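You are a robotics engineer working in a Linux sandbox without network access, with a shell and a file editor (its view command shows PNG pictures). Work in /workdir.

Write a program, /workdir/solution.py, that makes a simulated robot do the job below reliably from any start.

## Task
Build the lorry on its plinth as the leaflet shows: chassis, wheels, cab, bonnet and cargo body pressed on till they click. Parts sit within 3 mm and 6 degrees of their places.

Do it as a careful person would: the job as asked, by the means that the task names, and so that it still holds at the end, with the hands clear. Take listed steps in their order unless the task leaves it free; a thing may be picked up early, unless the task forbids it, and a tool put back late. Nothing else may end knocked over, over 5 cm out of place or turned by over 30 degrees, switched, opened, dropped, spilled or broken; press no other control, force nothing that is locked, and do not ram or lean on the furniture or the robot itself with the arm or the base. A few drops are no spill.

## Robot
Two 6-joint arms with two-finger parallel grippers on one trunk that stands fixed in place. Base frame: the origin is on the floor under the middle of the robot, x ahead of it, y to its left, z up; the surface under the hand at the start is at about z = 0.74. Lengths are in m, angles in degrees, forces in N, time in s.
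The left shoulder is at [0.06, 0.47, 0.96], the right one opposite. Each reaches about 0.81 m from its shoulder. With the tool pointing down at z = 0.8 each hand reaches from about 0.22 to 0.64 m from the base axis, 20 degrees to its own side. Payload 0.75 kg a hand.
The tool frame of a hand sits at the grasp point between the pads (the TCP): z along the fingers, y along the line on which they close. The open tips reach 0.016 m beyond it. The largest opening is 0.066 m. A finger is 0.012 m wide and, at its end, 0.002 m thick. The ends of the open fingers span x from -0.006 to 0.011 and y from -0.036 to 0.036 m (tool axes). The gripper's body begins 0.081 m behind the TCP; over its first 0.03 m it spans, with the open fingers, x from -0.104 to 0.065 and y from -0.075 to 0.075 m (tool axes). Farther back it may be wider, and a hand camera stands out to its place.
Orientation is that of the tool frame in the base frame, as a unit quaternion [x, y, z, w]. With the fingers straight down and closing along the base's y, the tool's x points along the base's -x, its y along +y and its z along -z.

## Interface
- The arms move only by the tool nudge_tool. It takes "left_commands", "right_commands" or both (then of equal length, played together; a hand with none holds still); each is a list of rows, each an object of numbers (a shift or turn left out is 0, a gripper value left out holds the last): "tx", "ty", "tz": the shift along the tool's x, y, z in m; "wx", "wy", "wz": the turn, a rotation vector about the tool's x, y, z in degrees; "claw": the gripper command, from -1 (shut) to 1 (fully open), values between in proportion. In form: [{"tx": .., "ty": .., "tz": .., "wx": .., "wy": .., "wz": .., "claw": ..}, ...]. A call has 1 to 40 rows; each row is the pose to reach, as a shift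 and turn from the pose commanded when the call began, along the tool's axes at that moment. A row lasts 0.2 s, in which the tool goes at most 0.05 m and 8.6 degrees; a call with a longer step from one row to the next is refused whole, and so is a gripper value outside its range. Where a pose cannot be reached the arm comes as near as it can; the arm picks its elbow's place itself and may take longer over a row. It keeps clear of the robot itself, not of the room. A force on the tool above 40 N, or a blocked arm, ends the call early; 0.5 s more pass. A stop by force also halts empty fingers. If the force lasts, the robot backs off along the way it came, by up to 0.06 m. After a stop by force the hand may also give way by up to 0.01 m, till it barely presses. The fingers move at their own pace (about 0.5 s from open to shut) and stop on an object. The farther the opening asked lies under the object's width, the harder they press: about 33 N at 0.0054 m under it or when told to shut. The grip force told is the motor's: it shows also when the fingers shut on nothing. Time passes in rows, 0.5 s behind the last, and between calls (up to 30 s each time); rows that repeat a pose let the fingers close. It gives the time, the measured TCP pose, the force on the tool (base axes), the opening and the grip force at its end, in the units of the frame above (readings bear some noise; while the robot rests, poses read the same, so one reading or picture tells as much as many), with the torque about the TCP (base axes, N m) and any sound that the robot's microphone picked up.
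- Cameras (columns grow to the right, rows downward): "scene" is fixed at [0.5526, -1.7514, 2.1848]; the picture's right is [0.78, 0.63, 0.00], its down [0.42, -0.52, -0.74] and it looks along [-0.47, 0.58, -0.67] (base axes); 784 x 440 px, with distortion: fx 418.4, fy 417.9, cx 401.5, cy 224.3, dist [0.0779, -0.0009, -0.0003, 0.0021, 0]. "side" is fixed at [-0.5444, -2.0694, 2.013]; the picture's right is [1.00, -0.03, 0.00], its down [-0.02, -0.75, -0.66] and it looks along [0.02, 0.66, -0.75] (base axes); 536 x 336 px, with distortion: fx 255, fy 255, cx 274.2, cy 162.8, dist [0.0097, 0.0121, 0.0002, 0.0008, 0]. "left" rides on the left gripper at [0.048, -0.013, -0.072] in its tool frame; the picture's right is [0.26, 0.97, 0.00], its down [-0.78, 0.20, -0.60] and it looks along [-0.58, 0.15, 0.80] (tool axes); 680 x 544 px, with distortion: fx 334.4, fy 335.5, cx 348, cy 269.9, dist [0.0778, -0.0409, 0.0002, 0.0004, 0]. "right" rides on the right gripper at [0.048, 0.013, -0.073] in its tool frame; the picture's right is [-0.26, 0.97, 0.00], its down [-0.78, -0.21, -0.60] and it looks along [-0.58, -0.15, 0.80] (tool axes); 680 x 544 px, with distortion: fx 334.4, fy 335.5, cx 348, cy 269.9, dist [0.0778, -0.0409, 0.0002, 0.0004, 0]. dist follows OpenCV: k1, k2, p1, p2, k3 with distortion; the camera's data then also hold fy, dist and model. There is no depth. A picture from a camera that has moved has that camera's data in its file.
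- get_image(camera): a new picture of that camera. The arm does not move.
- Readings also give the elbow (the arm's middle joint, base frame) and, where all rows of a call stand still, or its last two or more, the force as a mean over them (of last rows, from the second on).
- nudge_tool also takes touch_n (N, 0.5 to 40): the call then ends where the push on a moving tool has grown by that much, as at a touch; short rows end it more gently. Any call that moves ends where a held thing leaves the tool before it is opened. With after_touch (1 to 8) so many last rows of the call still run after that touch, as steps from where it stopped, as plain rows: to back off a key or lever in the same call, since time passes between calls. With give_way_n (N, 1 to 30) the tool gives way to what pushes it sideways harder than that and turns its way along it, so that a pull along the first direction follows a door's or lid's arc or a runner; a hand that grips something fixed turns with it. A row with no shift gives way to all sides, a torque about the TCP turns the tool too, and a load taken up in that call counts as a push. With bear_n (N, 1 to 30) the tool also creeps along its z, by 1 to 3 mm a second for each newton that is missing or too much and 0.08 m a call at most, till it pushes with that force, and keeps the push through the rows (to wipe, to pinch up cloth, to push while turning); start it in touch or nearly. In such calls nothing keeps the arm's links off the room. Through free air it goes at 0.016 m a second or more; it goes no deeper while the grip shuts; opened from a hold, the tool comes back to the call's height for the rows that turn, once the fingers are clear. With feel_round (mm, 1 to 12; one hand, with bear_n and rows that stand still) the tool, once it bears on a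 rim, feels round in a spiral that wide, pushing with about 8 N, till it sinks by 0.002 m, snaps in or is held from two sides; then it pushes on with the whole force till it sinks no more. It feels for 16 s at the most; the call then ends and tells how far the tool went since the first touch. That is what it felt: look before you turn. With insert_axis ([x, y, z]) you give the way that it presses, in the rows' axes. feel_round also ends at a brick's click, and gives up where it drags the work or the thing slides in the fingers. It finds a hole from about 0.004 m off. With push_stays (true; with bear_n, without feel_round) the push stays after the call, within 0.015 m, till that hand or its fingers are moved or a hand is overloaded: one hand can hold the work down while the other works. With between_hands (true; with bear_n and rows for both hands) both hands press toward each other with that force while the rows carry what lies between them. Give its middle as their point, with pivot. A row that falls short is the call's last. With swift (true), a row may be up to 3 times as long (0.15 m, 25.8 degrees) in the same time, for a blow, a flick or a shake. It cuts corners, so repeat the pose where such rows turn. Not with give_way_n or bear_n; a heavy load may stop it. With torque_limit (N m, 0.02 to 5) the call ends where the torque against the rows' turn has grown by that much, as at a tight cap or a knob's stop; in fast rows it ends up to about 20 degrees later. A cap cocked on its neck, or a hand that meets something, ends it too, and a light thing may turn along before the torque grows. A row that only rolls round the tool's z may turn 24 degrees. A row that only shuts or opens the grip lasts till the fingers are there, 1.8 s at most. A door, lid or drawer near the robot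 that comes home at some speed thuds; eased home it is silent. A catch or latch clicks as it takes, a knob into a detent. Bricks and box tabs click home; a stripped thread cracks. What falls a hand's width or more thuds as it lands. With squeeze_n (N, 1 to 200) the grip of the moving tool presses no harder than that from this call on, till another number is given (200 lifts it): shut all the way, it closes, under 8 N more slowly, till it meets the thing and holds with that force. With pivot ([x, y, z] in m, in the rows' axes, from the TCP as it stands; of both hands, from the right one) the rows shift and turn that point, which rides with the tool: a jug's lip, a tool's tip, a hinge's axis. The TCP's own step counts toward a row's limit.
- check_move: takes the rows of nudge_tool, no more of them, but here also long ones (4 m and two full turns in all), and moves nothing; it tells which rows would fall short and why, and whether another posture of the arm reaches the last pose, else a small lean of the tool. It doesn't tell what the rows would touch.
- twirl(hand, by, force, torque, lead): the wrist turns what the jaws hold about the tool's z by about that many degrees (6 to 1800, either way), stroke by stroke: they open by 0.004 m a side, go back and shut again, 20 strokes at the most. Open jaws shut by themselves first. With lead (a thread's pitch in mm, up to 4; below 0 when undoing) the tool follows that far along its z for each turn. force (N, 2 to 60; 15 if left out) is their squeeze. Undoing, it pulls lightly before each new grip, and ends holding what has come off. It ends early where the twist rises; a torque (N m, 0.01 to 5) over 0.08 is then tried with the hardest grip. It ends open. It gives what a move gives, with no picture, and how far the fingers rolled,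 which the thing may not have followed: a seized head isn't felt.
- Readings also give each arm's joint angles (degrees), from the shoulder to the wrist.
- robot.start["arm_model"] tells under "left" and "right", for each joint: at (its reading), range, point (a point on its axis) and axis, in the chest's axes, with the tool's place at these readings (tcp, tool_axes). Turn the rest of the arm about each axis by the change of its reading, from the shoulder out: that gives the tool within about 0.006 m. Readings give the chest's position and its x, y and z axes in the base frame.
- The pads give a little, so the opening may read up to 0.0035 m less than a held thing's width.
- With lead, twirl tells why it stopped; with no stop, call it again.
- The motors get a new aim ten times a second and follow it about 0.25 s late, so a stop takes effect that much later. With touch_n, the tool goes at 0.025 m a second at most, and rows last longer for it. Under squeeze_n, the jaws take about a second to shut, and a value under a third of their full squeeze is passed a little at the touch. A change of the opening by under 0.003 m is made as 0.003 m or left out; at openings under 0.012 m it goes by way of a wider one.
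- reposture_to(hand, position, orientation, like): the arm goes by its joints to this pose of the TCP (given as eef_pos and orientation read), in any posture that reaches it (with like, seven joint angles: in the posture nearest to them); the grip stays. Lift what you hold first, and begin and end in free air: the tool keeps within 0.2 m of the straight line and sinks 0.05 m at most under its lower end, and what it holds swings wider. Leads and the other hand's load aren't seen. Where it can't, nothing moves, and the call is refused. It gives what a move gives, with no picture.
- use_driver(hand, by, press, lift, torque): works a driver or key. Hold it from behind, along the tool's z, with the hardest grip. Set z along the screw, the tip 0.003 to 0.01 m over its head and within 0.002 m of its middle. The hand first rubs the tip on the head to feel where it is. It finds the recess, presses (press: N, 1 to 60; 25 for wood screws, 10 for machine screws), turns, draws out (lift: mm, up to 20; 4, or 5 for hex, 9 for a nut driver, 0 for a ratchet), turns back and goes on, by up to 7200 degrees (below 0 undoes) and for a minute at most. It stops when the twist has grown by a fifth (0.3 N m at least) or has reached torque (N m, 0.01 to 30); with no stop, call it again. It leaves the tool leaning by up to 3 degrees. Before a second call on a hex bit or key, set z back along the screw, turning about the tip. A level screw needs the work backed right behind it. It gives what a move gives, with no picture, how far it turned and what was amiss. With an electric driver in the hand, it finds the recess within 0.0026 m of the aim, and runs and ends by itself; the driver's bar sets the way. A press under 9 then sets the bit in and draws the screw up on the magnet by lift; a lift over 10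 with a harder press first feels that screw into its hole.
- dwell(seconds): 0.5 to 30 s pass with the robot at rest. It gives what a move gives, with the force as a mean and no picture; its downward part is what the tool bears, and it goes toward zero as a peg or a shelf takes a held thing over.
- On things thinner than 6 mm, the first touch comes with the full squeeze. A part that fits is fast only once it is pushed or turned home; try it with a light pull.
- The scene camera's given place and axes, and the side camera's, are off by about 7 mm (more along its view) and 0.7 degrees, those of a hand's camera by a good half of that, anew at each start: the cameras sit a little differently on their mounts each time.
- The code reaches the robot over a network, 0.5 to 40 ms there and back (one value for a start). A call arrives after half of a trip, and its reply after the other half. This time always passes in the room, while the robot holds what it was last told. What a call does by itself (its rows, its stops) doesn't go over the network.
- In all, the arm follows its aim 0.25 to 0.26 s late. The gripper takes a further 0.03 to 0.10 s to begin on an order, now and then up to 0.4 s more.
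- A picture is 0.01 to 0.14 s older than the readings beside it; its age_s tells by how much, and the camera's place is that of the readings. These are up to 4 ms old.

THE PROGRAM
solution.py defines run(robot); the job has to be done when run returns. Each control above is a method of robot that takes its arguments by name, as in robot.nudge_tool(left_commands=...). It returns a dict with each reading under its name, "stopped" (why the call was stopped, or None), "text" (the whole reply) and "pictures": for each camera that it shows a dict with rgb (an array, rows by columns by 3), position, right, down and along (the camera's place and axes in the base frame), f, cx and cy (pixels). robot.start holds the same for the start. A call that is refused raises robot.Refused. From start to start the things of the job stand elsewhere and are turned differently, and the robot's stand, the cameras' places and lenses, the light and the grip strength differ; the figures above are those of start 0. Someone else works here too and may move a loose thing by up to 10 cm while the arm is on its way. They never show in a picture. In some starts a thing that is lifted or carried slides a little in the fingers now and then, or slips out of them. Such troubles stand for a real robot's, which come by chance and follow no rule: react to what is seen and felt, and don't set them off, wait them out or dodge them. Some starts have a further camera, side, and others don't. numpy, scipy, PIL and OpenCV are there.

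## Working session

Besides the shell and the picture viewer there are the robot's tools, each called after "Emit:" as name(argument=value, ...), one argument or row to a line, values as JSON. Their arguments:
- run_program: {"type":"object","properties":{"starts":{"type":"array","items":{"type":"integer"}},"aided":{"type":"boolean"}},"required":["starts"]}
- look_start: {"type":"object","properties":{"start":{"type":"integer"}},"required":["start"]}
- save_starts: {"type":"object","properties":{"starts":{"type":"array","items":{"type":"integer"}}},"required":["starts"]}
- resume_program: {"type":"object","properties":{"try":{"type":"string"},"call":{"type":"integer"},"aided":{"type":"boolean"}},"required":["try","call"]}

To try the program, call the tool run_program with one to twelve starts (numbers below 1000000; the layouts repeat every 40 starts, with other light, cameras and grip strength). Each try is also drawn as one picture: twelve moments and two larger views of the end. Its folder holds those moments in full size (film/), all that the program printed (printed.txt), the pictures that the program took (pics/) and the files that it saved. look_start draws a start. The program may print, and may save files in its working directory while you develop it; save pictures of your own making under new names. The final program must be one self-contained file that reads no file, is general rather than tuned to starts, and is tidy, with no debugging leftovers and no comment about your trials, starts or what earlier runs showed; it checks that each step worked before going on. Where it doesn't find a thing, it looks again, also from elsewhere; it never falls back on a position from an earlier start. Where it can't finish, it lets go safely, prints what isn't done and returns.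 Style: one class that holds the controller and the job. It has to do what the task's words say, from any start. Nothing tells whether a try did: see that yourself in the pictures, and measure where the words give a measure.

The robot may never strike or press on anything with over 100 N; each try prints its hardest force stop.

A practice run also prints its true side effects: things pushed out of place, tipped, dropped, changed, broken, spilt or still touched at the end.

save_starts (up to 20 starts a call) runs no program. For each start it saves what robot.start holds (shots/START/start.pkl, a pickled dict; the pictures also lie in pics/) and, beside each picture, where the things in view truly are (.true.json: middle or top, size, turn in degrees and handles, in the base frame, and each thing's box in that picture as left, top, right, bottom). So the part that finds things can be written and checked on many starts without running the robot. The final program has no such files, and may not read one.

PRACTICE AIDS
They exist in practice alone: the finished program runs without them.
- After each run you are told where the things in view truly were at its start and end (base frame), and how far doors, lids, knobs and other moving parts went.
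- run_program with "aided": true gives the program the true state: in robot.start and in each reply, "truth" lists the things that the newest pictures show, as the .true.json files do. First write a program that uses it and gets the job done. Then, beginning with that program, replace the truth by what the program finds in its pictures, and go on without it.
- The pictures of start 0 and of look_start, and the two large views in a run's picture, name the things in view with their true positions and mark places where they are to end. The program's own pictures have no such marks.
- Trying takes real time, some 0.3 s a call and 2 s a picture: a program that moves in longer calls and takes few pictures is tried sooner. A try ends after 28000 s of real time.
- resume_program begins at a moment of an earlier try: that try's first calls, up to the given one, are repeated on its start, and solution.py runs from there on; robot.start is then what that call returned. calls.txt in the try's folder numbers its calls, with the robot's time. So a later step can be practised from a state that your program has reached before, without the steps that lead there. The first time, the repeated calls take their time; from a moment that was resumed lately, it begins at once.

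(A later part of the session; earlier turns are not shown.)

```bash
cd /workdir; cat src/i_job.py
```

```text
    # ------------------------------------------------------------ pressing and sliding

    def touch(self, arm, T, normal):
        """Brings the shut fingertips to just before a surface, where T would touch it."""
        self.open_to(arm, 0)
        self.travel(arm, self.joints(arm, pose(normal * 0.006 + Z * LIFT) @ T))
        before = self.where(self.plinth)
        self.observe([arm], WIDE_FIT)
        T = self.where(self.plinth) @ inverse(before) @ T
        self.settle(arm, pose(normal * 0.005) @ T, 0.001)
        self.observe([arm])
        self.settle(arm, pose(normal * 0.001) @ T, 0.001)

    def withdraw(self, arm, normal):
        self.relax(arm)
        self.follow(arm, self.line(arm, pose(normal * 0.005) @ self.tool(arm)), 0.3, learn=False)
        self.follow(arm, self.line(arm, pose(Z * LIFT) @ self.tool(arm)), 0.4)

    def best_poke(self, arms, points, normal):
        """The handiest arm and pose to press on one of some (point, cost) pairs; None if there is none."""
        options = [(cost + extra, arm, T) for arm in arms for point, extra in points
                   for cost, T in [self.fingertip_pose(arm, point, normal)] if np.isfinite(cost)]
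        return min(options, key=lambda option: option[0])[1:] if options else None

    def poke(self, arms, points, normal, forces):
        """Presses with the fingertips on one of some (point, cost) pairs; returns the arm, still pressing."""
        for arm in arms:
            if len(arms) > 1 or arm.adrift:
                self.park(arm)
        arm, T = self.best_poke(arms, points, normal) or self.fail('no way to press')
        self.touch(arm, T, normal)
        self.push(arm, -normal, TIP_CORNERS.mean(0), forces)
        return arm

    def bracing(self, index):
        """Where the chassis, or else the plinth, can be held down so that a wheel's push shifts neither."""
        wheel = np.array(STEPS[index][1]) / 1000
        spots = [(apply(self.where(self.parts[0]), (x, 0, 0.024)), x, 0) for x in (-0.118, -0.065, 0.028, 0.08, 0.104)]
        spots += [(apply(self.plinth.T, (x, -0.058 * np.sign(wheel[1]), 0.0117)), x, 2.5)
                  for x in (-0.14, -0.055, -0.025, 0.005, 0.04, 0.135)]
        return [(point, cost + 12 * abs(x - wheel[0])) for point, x, cost in spots]

    def riders(self, slab):
        """A slab with all that stands on it."""
        loose = [part for part in self.parts if part.found and part.parent is None]
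        return [slab] + [part for part in self.parts if self.rides(part, slab)] + [
            part for part in loose if (np.abs(apply(inverse(slab.T), self.middle(part))[:2]) < slab.form.high[:2]).all()]

    def slides_freely(self, slab, goal):
        rim = slab.form.points[(slab.form.solid == 0) & (slab.form.points[:, 2] < 0.001) & (slab.form.lottery < 0.2)]
        way = np.array([slab.T @ step(gap(slab.T, goal) * share) for share in np.linspace(0, 1, 6)])
        gaps = clearance([self.platform] + self.items(self.riders(slab)), way, rim + Z * 0.005, 0.0, 0.008)
        return gaps.min() > gaps[0] - 0.003

    def shove(self, slab, goal):
        """Slides the plinth or a mat to a pose, held by its edges between the fingertips of both hands."""
        for arm in self.arms:
            self.park(arm)
        riders, start, half = self.riders(slab), slab.T, slab.form.highs[0]
        normals = [start[:3, 1] * arm.side for arm in self.arms]
        options = [[self.fingertip_pose(arm, apply(start, (x, half[1] * arm.side, half[2] * 0.58)), normal, riders,
                                        goal @ inverse(start)) for arm, normal in zip(self.arms, normals)] + [(x * x / half[1], None)]
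                   for x in (0.03, 0, -0.03, -0.06, -0.1, -0.14)]
        holds = min(options, key=lambda option: sum(cost for cost, _ in option))
        if not np.isfinite(sum(cost for cost, _ in holds)):
            raise RuntimeError('no way to take hold of the ' + slab.kind)
        holds = [inverse(start) @ T for _, T in holds[:2]]
        for arm, hold, normal in zip(self.arms, holds, normals):
            self.touch(arm, slab.T @ hold, normal)
        start, motion = slab.T, gap(slab.T, goal)
        drag = unit(goal[:3, 3] - start[:3, 3]) * half[2] * 450
        way = start @ np.array([step(motion * share) for share in np.linspace(0, 1, int(np.linalg.norm(motion[:3]) / 0.005) + 4)])
        for poses, squeeze, pull in ((way[:1], 0.4, 0), (way[:1], 1, 0), (way[1:], 1, 1), (way[-1:], 0, 0)):
            self.drive([(arm, self.track(arm, self.joints(arm, poses @ hold), 9, drag * pull - normal * SQUEEZE * squeeze)[0])
                        for arm, hold, normal in zip(self.arms, holds, normals)])
        for body in riders:
            if body.parent is None:
                body.T = goal @ inverse(start) @ body.T
                self.doubt(body, (8, 8, 0.1 if body is slab else 1), (0.02, 0.02, 3))
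        for arm, normal in zip(self.arms, normals):
            self.withdraw(arm, normal)
        for arm in self.arms:
            self.park(arm)
        self.find_slab(slab, riders)

    def find_slab(self, slab, riders=()):
        """Finds the plinth or a mat again after it has moved, and takes the loose things on it along."""
        arm, start, loose = self.free_arm(slab.T[:3, 3]), slab.T, [body for body in riders[1:] if body.parent is None]
        for body in loose:
            body.hidden = True
        slab.sure = False
        for along, turned in SPOT_VIEWS:
            if not self.face(arm, slab.T[:3, 3], sights_along(np.array(along) * [1, arm.side, 1], 0.36), turned):
                continue
            if slab.sure:
                self.observe([arm], WIDE_FIT)
                break
            self.doubt(slab, (15, 15, 0.1), (0.02, 0.02, 5))
            views = self.observe([arm], WIDEST_FIT)
            if slab.score < GOOD_FIT:
                slab.T = self.match_slab(views[0], slab, PAINTS[slab.form.paints[0]], start[:3, 3], 0.12)
                self.doubt(slab, (15, 15, 0.1), (0.02, 0.02, 5))
                self.observe([arm], WIDEST_FIT, [slab])
            slab.sure = slab.score > GOOD_FIT - 0.05
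        for body in loose:
            body.T, body.hidden = slab.T @ inverse(start) @ body.T, False
            self.doubt(body, (2, 2, 1), (1, 1, 3))
        self.park(arm)

    # ------------------------------------------------------------ handling parts

    def carrier(self, index):
        return self.parts[CARRIERS[index]] if index else self.plinth

    def place(self, index):
        """Where a part belongs, reckoned from the body that carries it."""
        nominal = [pose(np.array(place) / 1000, turn(X, angle)) for _, place, angle, _ in STEPS] + [np.eye(4)]
        return self.where(self.carrier(index)) @ inverse(nominal[CARRIERS[index]]) @ nominal[index]

    def misfit(self, index):
        """How far a part is from its place: sideways, in height and in degrees."""
        body = self.parts[index]
        place, middle = self.place(index), pose(centre(body.form))
        errors = np.array([gap(place @ twin @ middle, self.where(body) @ middle) for twin in body.form.grasps.twins])
        errors[:, 5] *= body.kind not in ROUND
        error = errors[np.linalg.norm(errors[:, 3:], axis=1).argmin()]
        return np.linalg.norm(error[:2]), error[2], np.degrees(np.linalg.norm(error[3:]))

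    def widest(self, arm, body, T, width, play):
        """The widest opening, up to some play, with which the fingers clear all but a part on their way to T."""
        q, others = self.joints(arm, T @ pose(np.outer([0, 0.012, 0.025, HOVER], -Z))), self.limbs(self.other(arm))
        for share in (1, 0.7, 0.5, 0.35, 0.2):
            opening = opening_for(width, play * share)
            if self.room(arm, q, opening, self.obstacles([body] * (share < 0.6)) + others).min() > 0.002 * share:
                break
        return opening

    def seize(self, body, grasp):
        """Closes a hand on a part that lies somewhere or that the other hand holds out."""
        arm, body.T, giver = grasp.arm, body.T @ grasp.start, self.other(grasp.arm)
        sink = Z * 0.001 * (np.ptp(np.vstack(body.form.corners) @ body.T[2, :3]) < 0.008 and not giver.held)

        def target(back):
            return pose(-sink) @ self.where(body) @ grasp.tool @ pose(-Z * back)

        self.open_to(arm, self.widest(arm, body, pose(sink) @ target(0), grasp.width, 0.012))
        self.travel(arm, self.joints(arm, target(HOVER)))
        if giver.held:
            self.fade(arm, 60)
            self.observe([giver, arm], WIDEST_FIT)
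        else:
            self.doubt(body, (3, 3, 1), (2, 2, 4))
        for back, schedule in ((0.02, WIDE_FIT), (0, FINE_FIT), (0, FINE_FIT)):
            expected, body.score = self.middle(body), 0.35
            self.observe([arm] + [giver] * bool(giver.held), schedule)
            if body.score < 0.27 or np.linalg.norm(self.middle(body) - expected) > 0.012:
                body.found = body.sure = bool(giver.held)
                self.fail('the ' + body.kind + ' is not where it was')
            self.settle(arm, target(back), 0.0015)
        self.open_to(arm, 0)
        if abs(arm.width - grasp.width + 0.0012) > min(0.004, 0.55 * grasp.width):
            body.sure = False
            self.open_to(arm, opening_for(grasp.width, 0.004))
            self.fail('the fingers missed the ' + body.kind)
        self.attach(body, arm)
        arm.grip = grasp.width
        body.T = inverse(grasp.tool @ inverse(step(gap(inverse(body.T), grasp.tool) * [1, 0, 1, 0, 1, 0])))

    def release(self, arm, body):
        self.open_to(arm, self.widest(arm, body, self.tool(arm), arm.grip, 0.006))
        self.follow(arm, self.line(arm, self.tool(arm) @ pose(-Z * HOVER)), 0.4)

    def hand_over(self, body, grasp):
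        """Passes a part to the other hand, which takes it by the given grasp."""
        giver = self.other(grasp.arm)
        cost, T = self.meeting(body, giver, inverse(body.T), grasp.start @ grasp.tool)
        self.travel(giver, self.joints(giver, T) if np.isfinite(cost) else self.fail('the hands cannot meet'))
        self.inspect([giver])
        second = (grasp.start @ grasp.tool)[None]
        if np.isinf(self.crowding(inverse(body.T), giver.grip - 0.002, second, np.array([grasp.width - 0.002]))):
            self.fail('the ' + body.kind + ' sits badly in the fingers')
        self.seize(body, grasp)
        self.doubt(body, 1, 2)
        self.release(giver, body)
        self.inspect([grasp.arm, giver])
        self.park(giver)

    def holding(self, arm):
        return arm.width > max(arm.grip - 0.006, 0.3 * arm.grip)

    def inspect(self, eyes, share=1.0):
        """Looks how the part sits in the first of some hands after it may have slipped, and where the plinth is."""
        arm, body = eyes[0], eyes[0].held
        if not self.holding(arm):
            raise RuntimeError('the ' + body.kind + ' has slipped out')
        self.shake(body, *SLIP * share / 4)
        self.shake(self.plinth, *SLIDE * share / 10)
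        self.fade(arm, 10 * share)
        self.observe(eyes, WIDE_FIT, [body, self.plinth])

    def check_grip(self, arm, poses):
        """Makes sure that the hand can take these poses."""
        q = self.joints(arm, np.array(poses))
        if joint_room(q).min() < -3 or self.room(arm, q, arm.width, self.obstacles([arm.held])).min() < -0.0025:
            raise RuntimeError('the ' + arm.held.kind + ' sits badly in the fingers')

    def let_go(self, eyes, parent):
        body = eyes[0].held
        self.attach(body, parent)
        self.release(eyes[0], body)
        self.doubt(body, 1.5, 2)
        self.observe(eyes, FINE_FIT, [body])

    def set_down(self, arm, stop):
        body = arm.held

        def target(level):
            return pose(Z * level) @ stop @ inverse(body.T)

        self.travel(arm, self.joints(arm, target(0.015)))
        self.inspect([arm])
        self.check_grip(arm, [target(0)])
        self.settle(arm, target(0.004), 0.0015)
        self.creep(arm, target(0), apply(body.T, centre(body.form)), -Z, 0)
        self.let_go([arm], None)
        body.sure = body.score > 0.4

    def set_aside(self, arm):
        """Puts the held part on the table, as nearly on one of its sides as the present grasp allows."""
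        body, form = arm.held, arm.held.form
        turns = self.pokes @ body.T[:3, :3]
        ups = np.array([R[2] @ twin[:3, :3] for R, _ in form.rests for twin in form.grasps.twins])
        heights = -(turns[:, 2] @ (np.vstack(form.corners) - centre(form)).T).min(1)
        stops = np.array([pose(spot + np.outer(heights, Z), turns) @ pose(-centre(form)) for spot in self.free_spots(body)])
        costs = self.awkwardness(arm, stops @ inverse(body.T), Z * LIFT) - 60 * (turns[:, 2] @ ups.T).max(1) - turns[:, 2, 2]
        stops = stops.reshape(-1, 4, 4)[np.argsort(costs.ravel())[:min(np.isfinite(costs).sum(), 400)]]
        gaps = [self.room(arm, self.joints(arm, stops @ inverse(body.T) @ pose(-Z * back)), opening_for(arm.grip, 0.002),
                          self.obstacles([body])) for back in (0, 0.02, HOVER)]
        clear = np.flatnonzero(np.min(gaps, 0) > 0.001)
        if not len(clear):
            raise RuntimeError('no place to put the ' + body.kind)
        self.set_down(arm, stops[clear[0]])

    # ------------------------------------------------------------ the job

    def lower(self, index, arm, twin):
        """Takes the held part down onto its pegs or into its slot; returns the arms that watch it."""
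        body, depth = arm.held, STEPS[index][3] / 1000
        slack = 0.002 * (index in CLICKS)

        def target(level):
            return self.place(index) @ pose(Z * level) @ twin @ inverse(body.T)

        def height():
            return apply(inverse(self.place(index)), self.where(body)[:3, 3])[2]

        self.travel(arm, self.joints(arm, target(depth + 0.015)))
        self.inspect([arm])
        eyes = self.watch(arm, self.carrier(index), target(0))
        self.inspect(eyes, 0.5)
        if self.plinth.score < 0.35:
            self.plinth.sure = False
            raise RuntimeError('the plinth is not where it was')
        for enough in (slack + 0.0025, slack + 0.0035, depth - 0.003):
            self.check_grip(arm, [target(level) for level in (0, depth / 2, depth)])
            self.settle(arm, target(depth + 0.004), 0.001)
            self.observe(eyes)
            self.note('before', gap(self.place(index) @ twin, self.where(body)))
            self.settle(arm, target(depth + 0.004), 0.0015)
            for level, entry in ((0.01, depth), (slack, 0.006)) if depth > 0.03 else ((slack, depth),):
                self.creep(arm, target(level), body.T[:3, 3], -self.place(index)[:3, 2], entry - level)
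                self.inspect(eyes, 0.5)
                self.note('crept', gap(self.place(index) @ twin, self.where(body)))
                if height() > level + 0.006:
                    break
            if height() < enough:
                return eyes
            way = self.place(index)[:3, 2] * (depth + 0.007 - height())
            self.follow(arm, self.line(arm, pose(way) @ self.tool(arm)), 0.2, learn=False)
            self.inspect(eyes)
        raise RuntimeError('the ' + body.kind + ' does not go down')

    def press_home(self, index, eyes=()):
        """Presses a part on till it clicks: in the grip of the first of some hands, or else with a fingertip."""
        body, up = self.parts[index], self.place(index)[:3, 2]
        arms, helper = self.arms, None
        if body.kind == 'wheel':
            arms = eyes[:1] or [self.left if up[1] > 0 else self.right]
            eyes, helper = eyes[:1], self.other(arms[0])
            if not eyes:
                self.park(arms[0])
            self.poke([helper], self.bracing(index), Z, BRACE_FORCES)
        snaps = self.snaps
        if eyes:
            self.push(eyes[0], -up, body.T[:3, 3], CLICK_FORCES[:-2])
            self.relax(eyes[0], -up * 4)
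            self.inspect(eyes)
            self.let_go(eyes, self.carrier(index))
        else:
            point = apply(self.where(body), np.array(CLICKS[index]) / 1000)
            arm = self.poke(arms, [(point, 0)], up, CLICK_FORCES)
            self.withdraw(arm, up)
            self.shake(body, 1, 1)
            self.shake(self.plinth, *SLIDE / 5)
            self.observe([arm], WIDE_FIT, [self.plinth])
        body.clicked |= self.snaps > snaps
        if helper:
            self.withdraw(helper, Z)
            self.park(helper)

    def press_again(self):
        """Presses clicked parts on again, the chassis and the newest first, while one is known to have sprung off."""
        clicked = [index for index in sorted(CLICKS) if self.parts[index].clicked]
        for index in clicked[:1] + clicked[:0:-1]:
            if self.snaps - self.pops < len(clicked):
                self.note(f'again {index}')
                self.persist(lambda: self.press_home(index), lambda: self.snaps - self.pops >= len(clicked), 1)
        self.pops = self.snaps - len(clicked)

    def insert(self, index, grasp):
        arm, body = grasp.arm, self.parts[index]
        eyes = self.lower(index, arm, grasp.end)
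        central = index in CLICKS and np.linalg.norm(apply(inverse(body.T), PINCH_POINT)[:2]) < 0.012
        if central and (body.kind != 'wheel' or self.best_poke([self.other(arm)], self.bracing(index), Z)):
            self.press_home(index, eyes)
        else:
            self.let_go(eyes, self.carrier(index))

    def seated(self, index, slack=0.0):
        aside, height, angle = self.misfit(index)
        return self.parts[index].score > 0.25 and aside < 0.0022 and abs(height) < 0.002 + slack and angle < 4.5

    def confirm(self, index):
        """Checks a part that was let go at its place, from more sides if it looks wrong, and gets its click."""
        body, slack = self.parts[index], 0.004 * (index in CLICKS)
        for attempt in range(3):
            self.press_again()
            if not body.clicked and not self.seated(index, slack):
                if self.plinth.score < GOOD_FIT:
                    self.find_slab(self.plinth)
                self.doubt(body, 3, 5)
                self.look_round(self.middle(body), 0.2)
            if attempt == 2 or not slack or body.clicked or not self.seated(index, slack):
                break
            self.press_home(index)
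        self.note(f'result {np.round(np.array(self.misfit(index)) * [1e3, 1e3, 1], 1)} score {body.score:.2f} click {body.clicked}')
        if not body.clicked and not self.seated(index, -slack / 4):
            body.found = body.sure = body.score > 0.35
            self.fail('the ' + body.kind + ' is not seated')
        body.T, body.fitted = inverse(self.where(body.parent)) @ self.place(index), True
        self.doubt(body, 0.4, (0.6, 0.6, 1))

    def end_ratings(self, index):
        goal = self.place(index)
        return self.both_ratings(self.parts[index], goal, goal[:3, 2] * (STEPS[index][3] / 1000 + 0.015), DROP_PLAY)

    def better_station(self, index, starts, ends):
        """Where to slide the plinth if a part's place is awkward to reach; None if it had best stay."""
        body, here = self.parts[index], self.plinth.T

        def cost(ratings):
            alone = min((rating.costs + body.form.grasps.costs).min() for rating in ratings)
            return alone if alone < AWKWARD else min(self.best_grasp(body, starts, ratings).cost - 2, alone + 2)

        best = cost(ends) - 1, None
        if best[0] < AWKWARD - 1:
            return None
        x = max(self.table[1][0, 3] - (0.14 if self.parts[8].fitted else 0.08), 0.35)
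        for aside, yaw in [(aside, yaw) for aside in (0, -0.02, 0.02) for yaw in (0, -8, 8)]:
            station = pose((x, (self.mats[0].T[1, 3] + self.mats[1].T[1, 3]) / 2 + aside, TABLE), turn(Z, yaw))
            if self.slides_freely(self.plinth, station):
                self.plinth.T = station
                option = cost(self.end_ratings(index)) + 20 * abs(aside) + 0.04 * abs(yaw), station
                self.plinth.T, best = here, option if option[0] < best[0] else best
        return best[1]

    def draw_mat(self, parts):
        """Draws the right mat nearer if one of these parts lies on it out of reach."""
        mat = self.mats[1]

        def reach(body, shift):
            grasps = body.form.grasps
            tools = pose(shift) @ body.T @ grasps.twins @ grasps.tools[:, None]
            return min((self.awkwardness(arm, tools, Z * LIFT).min(1) + grasps.costs).min() for arm in self.arms)

        parts = [body for body in self.riders(mat)[1:] if any(body is part for part in parts)]
        for shift in np.outer([0, 0.04, 0.06, 0.08], -X):
            parts = [body for body in parts if reach(body, shift) > AWKWARD - 1]
            if not parts:
                break
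        goal = pose(shift) @ mat.T
        if shift.any() and goal[0, 3] > mat.home[0, 3] - 0.1 and self.slides_freely(mat, goal):
            self.shove(mat, goal)

    def fit(self, index):
        """One go at a step: it ends with the part fitted, or lying better for the next go."""
        body = self.parts[index]
        if not self.plinth.sure:
            self.find_slab(self.plinth)
        if not body.sure:
            self.locate(body)
        lift = Z * LIFT
        if self.misfit(index)[0] < 0.008:
            lift = self.place(index)[:3, 2] * (STEPS[index][3] / 1000 + 0.015)
        starts, ends = self.both_ratings(body, self.where(body), lift, PICK_PLAY), self.end_ratings(index)
        station = self.better_station(index, starts, ends)
        if station is not None:
            self.note('station', gap(self.plinth.T, station))
            return self.shove(self.plinth, station)
        grasp = self.plan(body, starts, ends)
        self.note(f'plan {grasp.arm.name} {grasp.cost:.1f} regrasp {grasp.stop is not None} hands {bool(grasp.onward) + bool(grasp.onward and grasp.onward.onward)}', gap(np.eye(4), grasp.tool))
        if not np.isfinite(grasp.cost):
            body.sure = False
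            self.draw_mat([body])
            raise RuntimeError('no way to grasp the ' + body.kind)
        for arm in self.arms:
            if arm is not grasp.arm or arm.adrift:
                self.park(arm)
        alike = np.linalg.norm(body.form.grasps.tools - grasp.tool, axis=(1, 2)) < 0.45
        body.shunned, body.clicked = body.shunned + 0.7 * alike, False
        self.seize(body, grasp)
        self.follow(grasp.arm, self.line(grasp.arm, pose(lift) @ self.tool(grasp.arm)), 0.4)
        while grasp.onward:
            grasp = grasp.onward
            self.hand_over(body, grasp)
        if grasp.stop is not None:
            return self.set_down(grasp.arm, grasp.stop @ grasp.end)
        self.insert(index, grasp)
        self.confirm(index)

    def recover(self):
        """After a setback: frees the hands, puts down what they hold and takes them out of the way."""
        for arm in self.arms:
            if arm.held and not self.holding(arm):
                arm.held.found = arm.held.sure = False
                self.attach(arm.held, None)
            if np.abs(arm.q - PARK).max() > 4:
                with suppress(RuntimeError):
                    self.relax(arm)
                    self.back_off(arm)
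        for arm in sorted(self.arms, key=lambda arm: bool(arm.held)):
            self.park(arm)
            if arm.held:
                self.set_aside(arm)
                self.park(arm)

    def persist(self, action, done, goes):
        """Repeats an action, recovering from its setbacks, until it is done or the goes are used up."""
        trouble = None
        for _ in range(goes):
            if done():
                break
            try:
                if trouble:
                    self.recover()
                trouble = None
                action()
            except (RuntimeError, ValueError, self.robot.Refused) as setback:
                trouble = setback
                self.setback(setback)
        return done()

    def at_home(self, slab):
        error = gap(slab.home, slab.T)
        return np.linalg.norm(error[:3]) < 0.025 and abs(error[5]) < np.radians(12)

    def build(self):
        self.find_parts(self.survey())
        slabs = [self.plinth, self.mats[1]]
        for slab in slabs:
            slab.home = slab.T
        self.draw_mat(self.parts)
        for index, body in enumerate(self.parts):
            if self.skips(index):
                continue
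            self.tag = f'{index} {body.kind}'
            if not self.persist(lambda: self.fit(index), lambda: body.fitted, 6):
                print('Not done: step', index, body.kind)
                break
        self.tag = 'end'
        for slab in slabs:
            self.persist(lambda: self.shove(slab, slab.home), lambda: self.at_home(slab), 3)
        for arm in self.arms:
            self.park(arm)
```

```bash
cd /workdir; cat src/h_plan.py; cat dev/harness.py; cat dev/fake.py; cat dev/replay.py
```

```text
    # ------------------------------------------------------------ choosing grasps

    def grasps(self, kind):
        """All tool poses, in a part's axes, that pinch it and touch it nowhere else."""
        form, rows = self.forms[kind], []
        for point, axis, width, cost in PINCHES[kind]:
            along = X if axis is Z else -Z
            turns = about(axis, np.arange(0, 360, 7.5)) @ np.array([np.cross(axis, along), axis, along]).T
            turns = np.concatenate([turns, turns @ turn(Z, 180)])
            tools, width = pose(np.array(point) / 1000 - turns @ PINCH_POINT, turns), width / 1000
            for opening, back in ((width + 0.002, 0), (width + 0.009, 0), (width + 0.009, 0.012), (width + 0.009, 0.025)):
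                points, radii = self.hand_balls(min(opening, FULL_OPENING))
                tools = tools[clearance([(form, np.eye(4))], tools, points - Z * back, radii / 2, 0.001) > 0]
            rows += [(T, width, cost) for T in tools]
        tools, widths, costs = map(np.array, zip(*rows))
        spins = np.arange(0, 360, 15 if kind in ROUND else 180 if kind in REVERSIBLE else 360)
        return Record(tools=tools, widths=widths, costs=costs, twins=pose(rotation=about(Z, spins)))

    def awkwardness(self, arm, tools, lift):
        """A cost for each of many grasping poses, from the joints' limits, the tool's slant and the table."""
        costs = np.full(tools.shape[:-2], np.inf)
        wrist = tools[..., :3, 3] - tools[..., :3, 2] * HAND - [0.06, 0.47 * arm.side, 0.96]
        above = (tools[..., 2, 2] < 0.2) & (np.linalg.norm(wrist, axis=-1) < UPPER_ARM + FOREARM)
        above[above] = tools[above][:, 2, 3] + (tools[above][:, 2, :3] @ self.hand_corners.T).min(-1) > TABLE
        tools = tools[above]
        q = joints_for(arm.side, np.stack([tools, pose(lift) @ tools, tools @ pose(-Z * HOVER)])) - np.degrees(arm.calibration[:6])
        margins = np.minimum(q - JOINT_LOW, JOINT_HIGH - q).min(0)
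        strain = (np.exp(-np.maximum(margins, 0) / [8, 8, 18, 15, 10, 10]) * [1, 1, 2, 1, 1.5, 1]).sum(-1)
        costs[above] = np.where(margins.min(-1) > 0, strain + 2 * (1 + tools[:, 2, 2]), np.inf)
        return costs

    def ratings(self, arm, body, T, lift, play):
        """For each grasp of a part posed at T: its cost, and the like-looking turn of the part that it needs."""
        grasps, items = body.form.grasps, self.obstacles([body])
        tools = T @ grasps.twins @ grasps.tools[:, None]
        costs, checked = self.awkwardness(arm, tools, lift), np.zeros(tools.shape[:2], bool)
        rows = np.arange(len(costs))
        for _ in range(6):
            twin = costs.argmin(1)
            due = np.isfinite(costs[rows, twin]) & ~checked[rows, twin]
            for width in set(grasps.widths[due]):
                k = np.flatnonzero(due & (grasps.widths == width))
                at = tools[k, twin[k]]
                way = np.stack([at, pose(lift / 3) @ at] + [at @ pose(-Z * back) for back in (0.015, 0.03, HOVER)], 1)
                gaps = self.room(arm, self.joints(arm, way.reshape(-1, 4, 4)), opening_for(width, play), items, 0.006)
                gaps = gaps.reshape(len(k), -1).min(1)
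                costs[k, twin[k]] += np.where(gaps > 0, 3 * (1 - gaps / 0.006) ** 2, np.inf)
                checked[k, twin[k]] = True
        costs[~checked] = np.inf
        return Record(costs=costs.min(1), twins=grasps.twins[costs.argmin(1)])

    def grasp(self, body, arm, k, start, end, cost):
        """One of a part's grasps, with the like-looking turns in which the part is taken up and put down."""
        grasps = body.form.grasps
        return Record(arm=arm, tool=grasps.tools[k], width=grasps.widths[k], start=start, end=end, cost=cost,
                      stop=None, onward=None)

    def best_grasp(self, body, starts, ends):
        """The cheapest grasp of either arm, given both arms' ratings at the start and at the end."""
        totals = np.array([start.costs + end.costs for start, end in zip(starts, ends)])
        totals += body.form.grasps.costs + body.shunned
        a, k = np.unravel_index(totals.argmin(), totals.shape)
        return self.grasp(body, self.arms[a], k, starts[a].twins[k], ends[a].twins[k], totals[a, k])

    def both_ratings(self, body, T, lift, play):
        return [self.ratings(arm, body, T, lift, play) for arm in self.arms]

    def free_spots(self, body):
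        """A few level places, well within an arm's reach, with room to set a part down."""
        grid, radius = pixel_grid((0.28, -0.56), (0.6, 0.6), 0.02), body.form.size / 2
        levels = np.array([self.ground(grid + way * radius * 0.8) for way in unit(pixel_grid((-1, -1), (2, 2), 1))])
        points = np.c_[grid, levels[0] + 0.017]
        others = [(other.form, self.where(other)) for other in self.parts if other.found and other is not body]
        stands = [(self.forms[arm.name + ' stands'], mat.T) for arm, mat in zip(self.arms, self.mats)]
        gaps = clearance(others + stands, pose(points), np.zeros((1, 3)), radius, 0.05)
        inside = np.abs(grid[:, 0] - self.table[1][0, 3]) < 0.17 - radius
        good = (np.ptp(levels, axis=0) == 0) & (levels[0] < TABLE + 0.01) & (gaps > 0.004) & inside
        spots, reaches = [], [np.linalg.norm(grid - [0.06, 0.47 * arm.side], axis=1) for arm in self.arms]
        for stretch in (np.maximum(*reaches) * 3, *np.abs(np.subtract(reaches, 0.4))):
            worth = np.where(good, gaps - 0.25 * stretch, -np.inf)
            for _ in range(3):
                if np.isfinite(worth.max()):
                    spots.append(points[worth.argmax()] - Z * 0.017)
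                    worth[np.linalg.norm(grid - spots[-1][:2], axis=1) < 0.06] = -np.inf
        return spots

    def stops(self, body):
        """Poses in which a part can be set down on the table."""
        form, poses = body.form, []
        for R, height in form.rests:
            turns = about(Z, np.arange(0, 360, 360 if body.kind in ROUND and abs(R[2, 2]) > 0.9 else 15)) @ R
            poses += [T for spot in self.free_spots(body) for T in pose(spot + Z * height, turns) @ pose(-centre(form))]
        if not poses:
            raise RuntimeError('no room on the table')
        return np.array(poses)

    def crowding(self, first, width, seconds, widths):
        """A cost for each of many grasps of a second hand, from how near it comes to a first one on the same part."""
        items, gaps = self.fingers(first, width + 0.003) + [(self.forms['hand'], first)], np.zeros(len(seconds))
        for other in set(widths):
            k = np.flatnonzero((widths == other) & (seconds[:, :3, 2] @ first[:3, 2] < 0.4))
            gaps[k] = clearance(items, seconds[k], *self.hand_balls(other + 0.003), 0.008)
        return np.where(gaps > 0.002, 4 * (1 - gaps / 0.008) ** 2, np.inf)

    def meeting(self, body, giver, first, second):
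        """The cost and the giver's pose of the best place in the air where a part passes from one grasp to another."""
        taker, across, items = self.other(giver), inverse(first) @ second, self.obstacles([body])
        tools, costs = giver.offers
        costs = costs + self.awkwardness(taker, tools @ across, 0 * Z)
        costs += 1.5 * (np.abs(tools[:, 1, 3] - self.plinth.T[1, 3]) < 0.1)
        order = np.argsort(costs)[:min(np.isfinite(costs).sum(), 200)]
        if not len(order):
            return np.inf, None
        tools, load = tools[order], Record(T=inverse(first), form=body.form)
        gaps = [self.room(arm, self.joints(arm, T @ pose(-Z * back)), 0.04, items, 0.025, held)
                for arm, T, held in ((giver, tools, load), (taker, tools @ across, None)) for back in (0, HOVER)]
        costs = np.where(np.min(gaps, 0) > 0.02, costs[order], np.inf)
        return costs.min(), tools[costs.argmin()]

    def relay(self, body, starts, ends):
        """The cheapest way to a part's goal on which it passes from hand to hand, once or twice."""
        grasps = body.form.grasps
        own, twins = grasps.costs + body.shunned, grasps.twins[::1 + 2 * (body.kind in ROUND)]
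        firsts, lasts = (np.array([rating.costs + own for rating in both]) for both in (starts, ends))
        ks = np.unique(np.concatenate([shortlist(grasps.tools, costs, 22) for costs in [*firsts, *lasts]]
                                      + [shortlist(grasps.tools, own + 3 * self.random.random(len(own)), 30)]))
        seconds, widths = (twins @ grasps.tools[ks, None]).reshape(-1, 4, 4), np.repeat(grasps.widths[ks], len(twins))
        links = np.array([self.crowding(grasps.tools[k], grasps.widths[k], seconds, widths) for k in ks])
        links = np.array([links.reshape(len(ks), len(ks), -1) + HANDOVER_COST] * 2)
        firsts, lasts, checked, best = firsts[:, ks], lasts[:, ks], set(), Record(cost=np.inf)
        for _ in range(24):
            passes, chains = links.min(3), []
            for a in (0, 1):
                once = firsts[a, :, None] + passes[a]
                for totals in (once + lasts[1 - a], (once + own[ks])[..., None] + passes[1 - a] + lasts[a]):
                    chains.append((totals.min(), a, np.unravel_index(totals.argmin(), totals.shape)))
            cost, a, chain = min(chains)
            if cost >= best.cost:
                break
            hops = [((a + n) % 2, i, j, links[(a + n) % 2, i, j].argmin())
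                    for n, (i, j) in enumerate(zip(chain, chain[1:]))]
            for b, i, j, t in set(hops) - checked:
                extra = self.meeting(body, self.arms[b], grasps.tools[ks[i]], twins[t] @ grasps.tools[ks[j]])[0]
                extra = max(extra - EASY_MEETING, 0)
                links[b, i, j, t] += extra
                cost += extra
                checked.add((b, i, j, t))
            if cost < best.cost:
                best = last = self.grasp(body, self.arms[a], ks[chain[0]], starts[a].twins[ks[chain[0]]], None, cost)
                for b, _, j, t in hops:
                    last.onward = self.grasp(body, self.arms[1 - b], ks[j], twins[t], ends[1 - b].twins[ks[j]], 0)
                    last = last.onward
        return best

    def plan(self, body, starts, ends):
        """The grasp that takes a part to its goal: directly, by way of the other hand, or by way of the table."""
        grasps, best = body.form.grasps, self.best_grasp(body, starts, ends)
        if best.cost > REGRASP_COST:
            best = min(best, self.relay(body, starts, ends), key=lambda grasp: grasp.cost)
        if best.cost < REGRASP_COST:
            return best
        stops, tools = self.stops(body), grasps.twins[::1 + 2 * (body.kind in ROUND)] @ grasps.tools[:, None]
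        at = [np.array([self.awkwardness(arm, stop @ tools, Z * LIFT).min(1) for stop in stops]) + grasps.costs
              for arm in self.arms]
        first, second = (np.min([(a + rating.costs).min(1) for a, rating in zip(at, both)], 0) for both in (starts, ends))
        detour = 40 - 10 * stops[:, 2, 2]
        totals = first + np.minimum(second, detour)
        for k in np.argsort(totals)[:10]:
            if totals[k] + REGRASP_COST / 2 >= best.cost:
                break
            drops, picks = (self.both_ratings(body, stops[k], Z * LIFT, play) for play in (DROP_PLAY, PICK_PLAY))
            option = self.best_grasp(body, starts, drops)
            option.cost += min(self.best_grasp(body, picks, ends).cost, detour[k]) + REGRASP_COST / 2
            if option.cost < best.cost:
                best, best.stop = option, stops[k]
        return best

    def fingertip_pose(self, arm, point, normal, carried=(), shift=np.eye(4)):
        """The cost and the pose of the best way to put the shut fingertips to a surface that then moves by a shift."""
        corners = TIP_CORNERS @ np.swapaxes(self.pokes, 1, 2)
        weights = np.exp(((corners @ normal).min(1, keepdims=True) - corners @ normal) / 0.0005)
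        tools = pose(point - np.einsum('nk,nki->ni', weights, corners) / weights.sum(1)[:, None], self.pokes)
        costs = np.maximum(*[self.awkwardness(arm, T @ tools, Z * LIFT) for T in (np.eye(4), shift)])
        costs += 1.5 * (1 + tools[:, :3, 2] @ normal)
        order = np.argsort(costs)[:min(np.isfinite(costs).sum(), 300)]
        if not len(order):
            return np.inf, None
        tools, costs = tools[order], costs[order]
        checks = [(pose(normal * 0.004), self.obstacles(), 0.004), (np.eye(4), self.limbs(self.other(arm)), 0.04),
                  (pose(normal * 0.006 + Z * 0.015), self.obstacles(), 0.006),
                  (pose(normal * 0.006 + Z * LIFT), self.obstacles(), 0.006)]
        if carried:
            checks += [(step(gap(np.eye(4), shift) * share), self.obstacles(carried), 0.003) for share in (0.3, 0.6, 1)]
        for T, items, limit in checks:
            gaps = self.room(arm, self.joints(arm, T @ tools), 0.0, items, limit)
            costs += np.where(gaps > 0.3 * limit, 3 * (1 - gaps / limit) ** 2, np.inf)
        return costs.min(), tools[costs.argmin()]
import pickle, time, traceback
np.set_printoptions(precision=1, suppress=True, linewidth=200)
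LIMIT = 7
SUBSETS = {}
KNOWN = {0: [0.338, 0.436, 0.99, 0.289, -0.012, 1.015], 1: [0.318, 0.361, 1.042, 0.399, -0.593, 0.937], 2: [0.353, 0.457, 0.99, 0.287, 0.037, 0.95], 3: [0.296, 0.422, 1.044, 0.287, 0.032, 0.95], 4: [0.394, 0.38, 1.005, 0.287, -0.046, 1.061], 5: [0.332, 0.351, 1.034, 0.286, 0.044, 0.95], 6: [0.334, 0.299, 1.028, 0.354, -0.01, 0.984], 7: [0.36, 0.453, 1.079, 0.409, -0.558, 0.938], 8: [0.32, 0.417, 1.03, 0.403, -0.581, 0.94], 9: [0.319, 0.448, 1.01, 0.286, 0.045, 0.95], 10: [0.321, 0.36, 1.007, 0.289, 0.017, 0.951], 11: [0.359, 0.295, 1.022, 0.353, 0.004, 0.98], 12: [0.413, 0.41, 0.996, 0.406, -0.571, 0.941], 13: [0.381, 0.439, 1.038, 0.402, -0.585, 0.938], 14: [0.348, 0.454, 1.045, 0.401, -0.587, 0.937], 15: [0.458, 0.386, 0.984, 0.353, -0.032, 1.03], 16: [0.423, 0.389, 0.981, 0.396, -0.604, 0.987], 17: [0.381, 0.377, 1.025, 0.29, 0.007, 1.007], 18: [0.35, 0.328, 0.981, 0.29, -0.006, 1.003], 19: [0.35, 0.416, 1.077, 0.29, 0.005, 1.04], 20: [0.378, 0.359, 0.998, 0.29, -0.006, 1.056], 21: [0.348, 0.363, 1.007, 0.29, -0.016, 1.019], 22: [0.355, 0.449, 0.997, 0.287, 0.032, 0.95], 23: [0.371, 0.443, 0.976, 0.399, -0.594, 0.938], 24: [0.345, 0.346, 0.999, 0.396, -0.605, 0.975], 25: [0.371, 0.443, 0.989, 0.29, 0.001, 0.999], 26: [0.393, 0.433, 1.038, 0.399, -0.592, 0.938], 27: [0.442, 0.385, 1.049, 0.29, 0.008, 1.037], 28: [0.396, 0.432, 1.023, 0.287, 0.035, 0.95], 29: [0.307, 0.331, 1.072, 0.289, 0.006, 0.951], 30: [0.358, 0.421, 1.019, 0.4, -0.592, 0.94], 31: [0.348, 0.471, 1.045, 0.289, 0.018, 0.95], 32: [0.368, 0.32, 1.018, 0.35, -0.056, 1.02], 33: [0.364, 0.316, 0.976, 0.399, -0.595, 0.981], 34: [0.334, 0.332, 1.02, 0.288, -0.028, 1.022], 35: [0.296, 0.345, 1.077, 0.394, -0.606, 0.942], 36: [0.444, 0.358, 1.024, 0.391, -0.616, 0.959], 37: [0.26, 0.4, 0.982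, 0.41, -0.561, 0.962], 38: [0.401, 0.403, 1.036, 0.353, -0.028, 0.99], 39: [0.342, 0.346, 0.988, 0.29, 0.006, 1.049]}
class Logged:
    def __init__(s, robot, log): s.robot, s.log, s.start, s.Refused, s.n, s.t, s.calls, s.pictures, s.truth, s.last = robot, log, robot.start, robot.Refused, 0, 0, [], {}, {}, []
    def __getattr__(s, name):
        def call(**k):
            r = getattr(s.robot, name)(**k); s.n += 1
            if r.get('truth'): s.last = r['truth'] if isinstance(r['truth'], list) else next((v for v in r['truth'].values() if isinstance(v, list)), [])
            if name == 'get_image':
                s.pictures[k['camera']] = r['pictures'][k['camera']]
                if 'heard' in r['text']: s.log('  #%d image %s' % (s.n, r['text']))
                return r
            s.t = r.get('time', s.t)
            hands = [h for h in ('left', 'right') if h + '_commands' in k or k.get('hand') == h]
            s.calls.append((s.n, name, k, {a: b for a, b in r.items() if a not in ('pictures', 'truth')}))
            if name == 'dwell' and 'heard' not in r['text']: return r
            if name == 'nudge_tool' and max(len(k.get(h + '_commands', [])) for h in hands) == 1 and 'heard' not in r['text'] and not r['stopped']: return r
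            extra = [l for l in r['text'].splitlines() if not l.startswith(('time', 'left', 'right', 'chest'))]
            s.log('  #%d %s %s %s' % (s.n, name[:6], ' '.join('%s n%d %s F%s w%.1f g%.0f' % (h[0], len(k.get(h + '_commands', [])),
                  np.array([k[h + '_commands'][-1][a] * 1e3 for a in ('tx', 'ty', 'tz')]) if h + '_commands' in k else '', np.array(r[h + '_force']), r[h + '_gripper_width'] * 1e3, r[h + '_grip_force']) for h in hands),
                  {a: b for a, b in k.items() if a not in ('left_commands', 'right_commands', 'position', 'orientation', 'like', 'hand')} or '') + ' | '.join(extra))
            return r
        return call
class Dev(LorryBuilder):
    def __init__(s, robot):
        s.file = open('log.txt', 'w'); s.k = 0; s.tag = 'survey'; s.store = open('views.pkl', 'wb'); s.servo = open('servo.pkl', 'wb')
        super().__init__(Logged(robot, s.write))
    def skips(s, index):
        p = np.r_[s.robot.start['left_eef_pos'], s.robot.start['right_eef_pos']]; k = min(KNOWN, key=lambda k: np.abs(p - KNOWN[k]).max())
        return index not in SUBSETS.get(k, range(20))
    def write(s, text): s.file.write(text + '\n'); s.file.flush()
    def note(s, text, v=None):
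        s.write('%5.0f %s: %s %s' % (s.robot.t, s.tag, text, '' if v is None else '%s %s' % (v[:3] * 1e3, np.degrees(v[3:]))))
        if text.startswith(('before', 'crept', 'result')) and s.robot.last:
            out = []
            for b in (s.parts[int(s.tag.split()[0])], s.plinth):
                c = [x for x in s.robot.last if 'centre' in x and b.kind[:4].replace('tank', 'fuel') in x['name'].replace('cab roof', 'roof').replace('cab', 'cab ')]
                if c:
                    x = min(c, key=lambda x: np.linalg.norm(x['centre'] - s.middle(b))); out.append(((s.middle(b) - x['centre']) * 1e3, x.get('tilt')))
            if len(out) == 2: s.write('        truth: est-true rel. plinth %s tilt %s (plinth %s)' % (out[0][0] - out[1][0], out[0][1], out[1][0]))
    def setback(s, e):
        s.setbacks = getattr(s, 'setbacks', 0) + 1
        s.note('SETBACK %r' % e); s.write(''.join(traceback.format_tb(e.__traceback__)[-4:]) if type(e) is not RuntimeError else '    at ' + '>'.join(f.name for f in traceback.extract_tb(e.__traceback__)))
        if s.setbacks >= LIMIT: raise SystemError('too many setbacks')
    def judge(s, body, fits, margin):
        super().judge(body, fits, margin)
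        s.note('judge %s found %s sure %s at %s up %s | ' % (body.kind, body.found, body.sure, s.middle(body) * 1e3, np.round(body.T[2, :3] * 10)) + ' '.join('%.0f(c%.0f s%.2f n%d)' % (f.rating, f.colours, f.score, f.seen) for f in fits))
    def shove(s, slab, goal):
        s.note('shove ' + slab.kind, gap(slab.T, goal)); super().shove(slab, goal); s.note('shoved', gap(goal, slab.T))
    def snapshot(s):
        return dict(bodies=[(b.kind, b.T.copy(), b.found, None if b.parent is None else getattr(b.parent, 'name', None) or [x is b.parent for x in s.bodies].index(True)) for b in s.bodies],
                    cal=[a.calibration.copy() for a in s.arms], reply={k: v for k, v in s.reply.items() if k != 'pictures'}, cov=np.float32(s.covariance.diagonal()))
    def trace(s, left, aside, load, keenness, stuck): s.traced.append((left * 1e3, np.linalg.norm(aside) * 1e3, load, keenness, stuck, *aside * 1e3))
    def creep(s, *a):
        s.traced = []
        try: super().creep(*a)
        finally:
            t = np.array(s.traced); pickle.dump((s.tag, s.robot.n, t), s.servo); s.servo.flush(); e = max(1, len(t) // 14)
            s.write('  creep e%.0f n%d (left/aside/press) ' % (a[-1] * 1e3, len(t)) + ' '.join('%.1f/%.1f/%.0f' % tuple(r[:3]) for r in t[::-1][::e][::-1]))
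    def search(s, body, views):
        score, T = body.score, body.T; super().search(body, views); s.note('search %s from %.2f' % (body.kind, score), gap(T, body.T))
    def look(s, arms):
        views = super().look(arms)
        for view in views:
            s.k += 1; view.k = s.k; pic = dict(s.robot.pictures[view.arm.name]); pic['rgb'] = s.robot.n
            pickle.dump((view.arm.name, pic, s.snapshot(), s.tag), s.store); s.store.flush()
        return views
    def observe(s, arms, *a, **k):
        tools, held, plinth = [s.tool(arm) for arm in arms], arms[0].held, s.plinth.T; T = held and held.T
        views = super().observe(arms, *a, **k)
        for view in views:
            items, owners = s.scene(view); im = np.ascontiguousarray((255 * np.clip(view.rgb / 255, 0, 1) ** 0.75).astype(np.uint8)[..., ::-1])
            e = outline(view, items, [i for i, o in enumerate(owners) if o is not None], 4.0)
            for (u, v), i in zip(e.uv, e.item): im[int(v + .5), int(u + .5)] = (0, 255, 255) if owners[i] is held else (255, 0, 255)
            cv2.putText(im, '%d %s' % (view.k, s.tag), (5, 535), 0, 0.7, (0, 255, 0), 2); cv2.imwrite('ov%03d.jpg' % view.k, im, [1, 85])
        mm = np.array([1e3] * 3 + [57.3] * 3)
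        s.write('  look %s tool %s plinth %s ' % ([v.k for v in views], gap(tools[0], s.tool(arms[0]))[:3] * 1e3, (gap(plinth, s.plinth.T) * mm)[[0, 1, 5]])
                + ('hand %s ' % (gap(T @ inverse(T), held.T @ inverse(T)) * mm) if held else '') + ' '.join('%s:%.2f/%d' % (b.kind[:4], b.score, b.seen) for b in s.bodies if b.found and b.seen > 40 and (not b.fitted or b.score < 0.45)))
        return views
    def finish(s):
        pickle.dump(s.robot.calls, open('calls.pkl', 'wb'))
"""kinematic stand-in for the robot: checks rows, no pictures"""
import pickle,numpy as np
class Fake:
    def __init__(s,g,start):
        s.g=g; s.start=pickle.load(open(f'/workdir/shots/{start%40}/start.pkl','rb')); s.r={k:v for k,v in s.start.items() if k!='pictures'}; s.t=0; s.calls=0
        s.cmd={h:g['pose'](s.r[h+'_eef_pos'],g['Rotation'].from_quat(s.r[h+'_orientation']).as_matrix()) for h in('left','right')}
    def put(s,h,T):
        g=s.g; s.cmd[h]=T; side=1 if h=='left' else -1; q=g['joints_for'](side,T)
        if np.abs(g['gap'](g['forward'](side,q).tool,T)).max()>1e-3 or q[4]<2: print('  FAKE: unreachable',h,q.round())
        q=q-np.array([0,-.78,0,0,0,0])+np.array([0,.575,.2,.2,.2,0])*g['gravity_load'](side,q); T=g['forward'](side,q).tool
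        s.r[h+'_joint angles']=np.insert(q+g['JOINT_ZERO'],2,0); s.r[h+'_eef_pos']=list(T[:3,3]); s.r[h+'_orientation']=list(g['Rotation'].from_matrix(T[:3,:3]).as_quat())
    def dwell(s,seconds): return s.reply()
    def reply(s): s.calls+=1; return dict(s.r,stopped=None,text='',time=s.t)
    def reposture_to(s,hand,position,orientation,like=None):
        s.put(hand,s.g['pose'](position,s.g['Rotation'].from_quat(orientation).as_matrix())); s.t+=3; return s.reply()
    def nudge_tool(s,left_commands=None,right_commands=None,**o):
        g=s.g
        for h,rows in (('left',left_commands),('right',right_commands)):
            if not rows: continue
            assert len(rows)<=40; T0=P=s.cmd[h]
            for r in rows:
                T=T0@g['step'](np.r_[[r[k] for k in('tx','ty','tz')],np.radians([r[k] for k in('wx','wy','wz')])]); v=g['gap'](P,T); P=T
                assert np.linalg.norm(v[:3])<=0.05 and np.degrees(np.linalg.norm(v[3:]))<=8.6,v
                s.put(h,T); s.r[h+'_gripper_width']=max((r['claw']+1)*0.033,getattr(s,'held',{}).get(h,0))
            n=len(rows)
        s.t+=n*.2+.5; return s.reply()
"""offline: rebuild the survey state from a run's raw.pkl"""
import pickle,glob,os,sys,time
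sys.path.insert(0,'/workdir/dev')
import build; build.load(globals())
from truth import truth
np.set_printoptions(precision=2,suppress=True,linewidth=200)
RUNS={int(d.split('start')[1]):d for d in sorted(glob.glob('/workdir/runs/009_start*')+glob.glob('/workdir/runs/01[0-3]_start*')) if os.path.exists(d+'/raw.pkl')}
def replay(start,folder=None):
    raw=pickle.load(open((folder or RUNS[start])+'/raw.pkl','rb'))
    class R:
        start=raw[0][2]
        def get_image(s,camera):
            c,p,r=raw.pop(0); assert c==camera; b.read(r); return {'pictures':{c:p}}
    b=LorryBuilder(R()); b.face=lambda *a,**k:None; b.park=lambda *a,**k:None
    return b,b.survey()
def overlay(b,view,scale=1,only=None,crop=None):
    items,owners=b.scene(view)
    im=cv2.resize(np.clip(view.rgb,0,255).astype(np.uint8),None,fx=scale,fy=scale,interpolation=cv2.INTER_CUBIC)
    ch=[i for i,o in enumerate(owners) if o is not None and (only is None or any(o is x for x in only))]
    if ch:
        e=outline(view,items,ch,2.0)
        for u,v in (e.uv+.5)*scale-.5: cv2.circle(im,(int(round(u)),int(round(v))),0,(255,0,255),-1)
    return im
def sheet(ims,cols,name):
    h=max(i.shape[0] for i in ims); w=max(i.shape[1] for i in ims)
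    ims=[cv2.copyMakeBorder(i,0,h-i.shape[0],0,w-i.shape[1],0) for i in ims]
    ims+= [np.zeros_like(ims[0])]*(-len(ims)%cols)
    cv2.imwrite(name,np.vstack([np.hstack(ims[k:k+cols]) for k in range(0,len(ims),cols)])[...,::-1])
def crop(b,view,body,size=300,dots=True,pad=1.25):
    P=apply(inverse(b.camera(view))@b.where(body),np.vstack(body.form.corners)); uv=pixels(view,P); c=(uv.min(0)+uv.max(0))/2; h=np.ptp(uv,axis=0).max()/2*pad+4
    k=size/(2*h); M=np.array([[k,0,-k*(c[0]-h)],[0,k,-k*(c[1]-h)]]); im=cv2.warpAffine(view.rgb,M,(size,size),flags=cv2.INTER_CUBIC)
    im=(255*np.clip(im/255,0,1)**0.7).astype(np.uint8); items,owners=b.scene(view)
    if dots:
        e=outline(view,items,[i for i,o in enumerate(owners) if o is body],max(1.0,5/k))
        for u,v in e.uv@M[:,:2].T+M[:,2]: cv2.circle(im,(int(round(u)),int(round(v))),1,(255,0,255),-1)
    return im
def state(s):
    """survey state with the parts found (cached)"""
    f=f'/workdir/dev/cache/state{s}.pkl'; os.makedirs('/workdir/dev/cache',exist_ok=True)
    if not os.path.exists(f):
        b,views=replay(s); b.parts=[b.add_body(k) for k,*_ in STEPS]
        for p,T in zip(b.parts,pickle.load(open(f'/tmp/found{s}.pkl','rb'))): p.T,p.found=T,True
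        pickle.dump(dict(T=[x.T for x in b.bodies],cal=[a.calibration for a in b.arms],reply=b.reply),open(f,'wb'))
    d=pickle.load(open(f,'rb'))
    class R: start=d['reply']
    b=LorryBuilder(R())
    for k,T in zip(['left mat','right mat','plinth']+[x[0] for x in STEPS],d['T']): x=b.add_body(k); x.T,x.found=T,True
    b.mats,b.plinth,b.parts=b.bodies[:2],b.bodies[2],b.bodies[3:]
    for a,c in zip(b.arms,d['cal']): a.calibration=np.r_[c,np.zeros(24-len(c))]
    for _,T in b.furniture: T[:2,3]=b.mats[0].T[:2,3]
    return b
```

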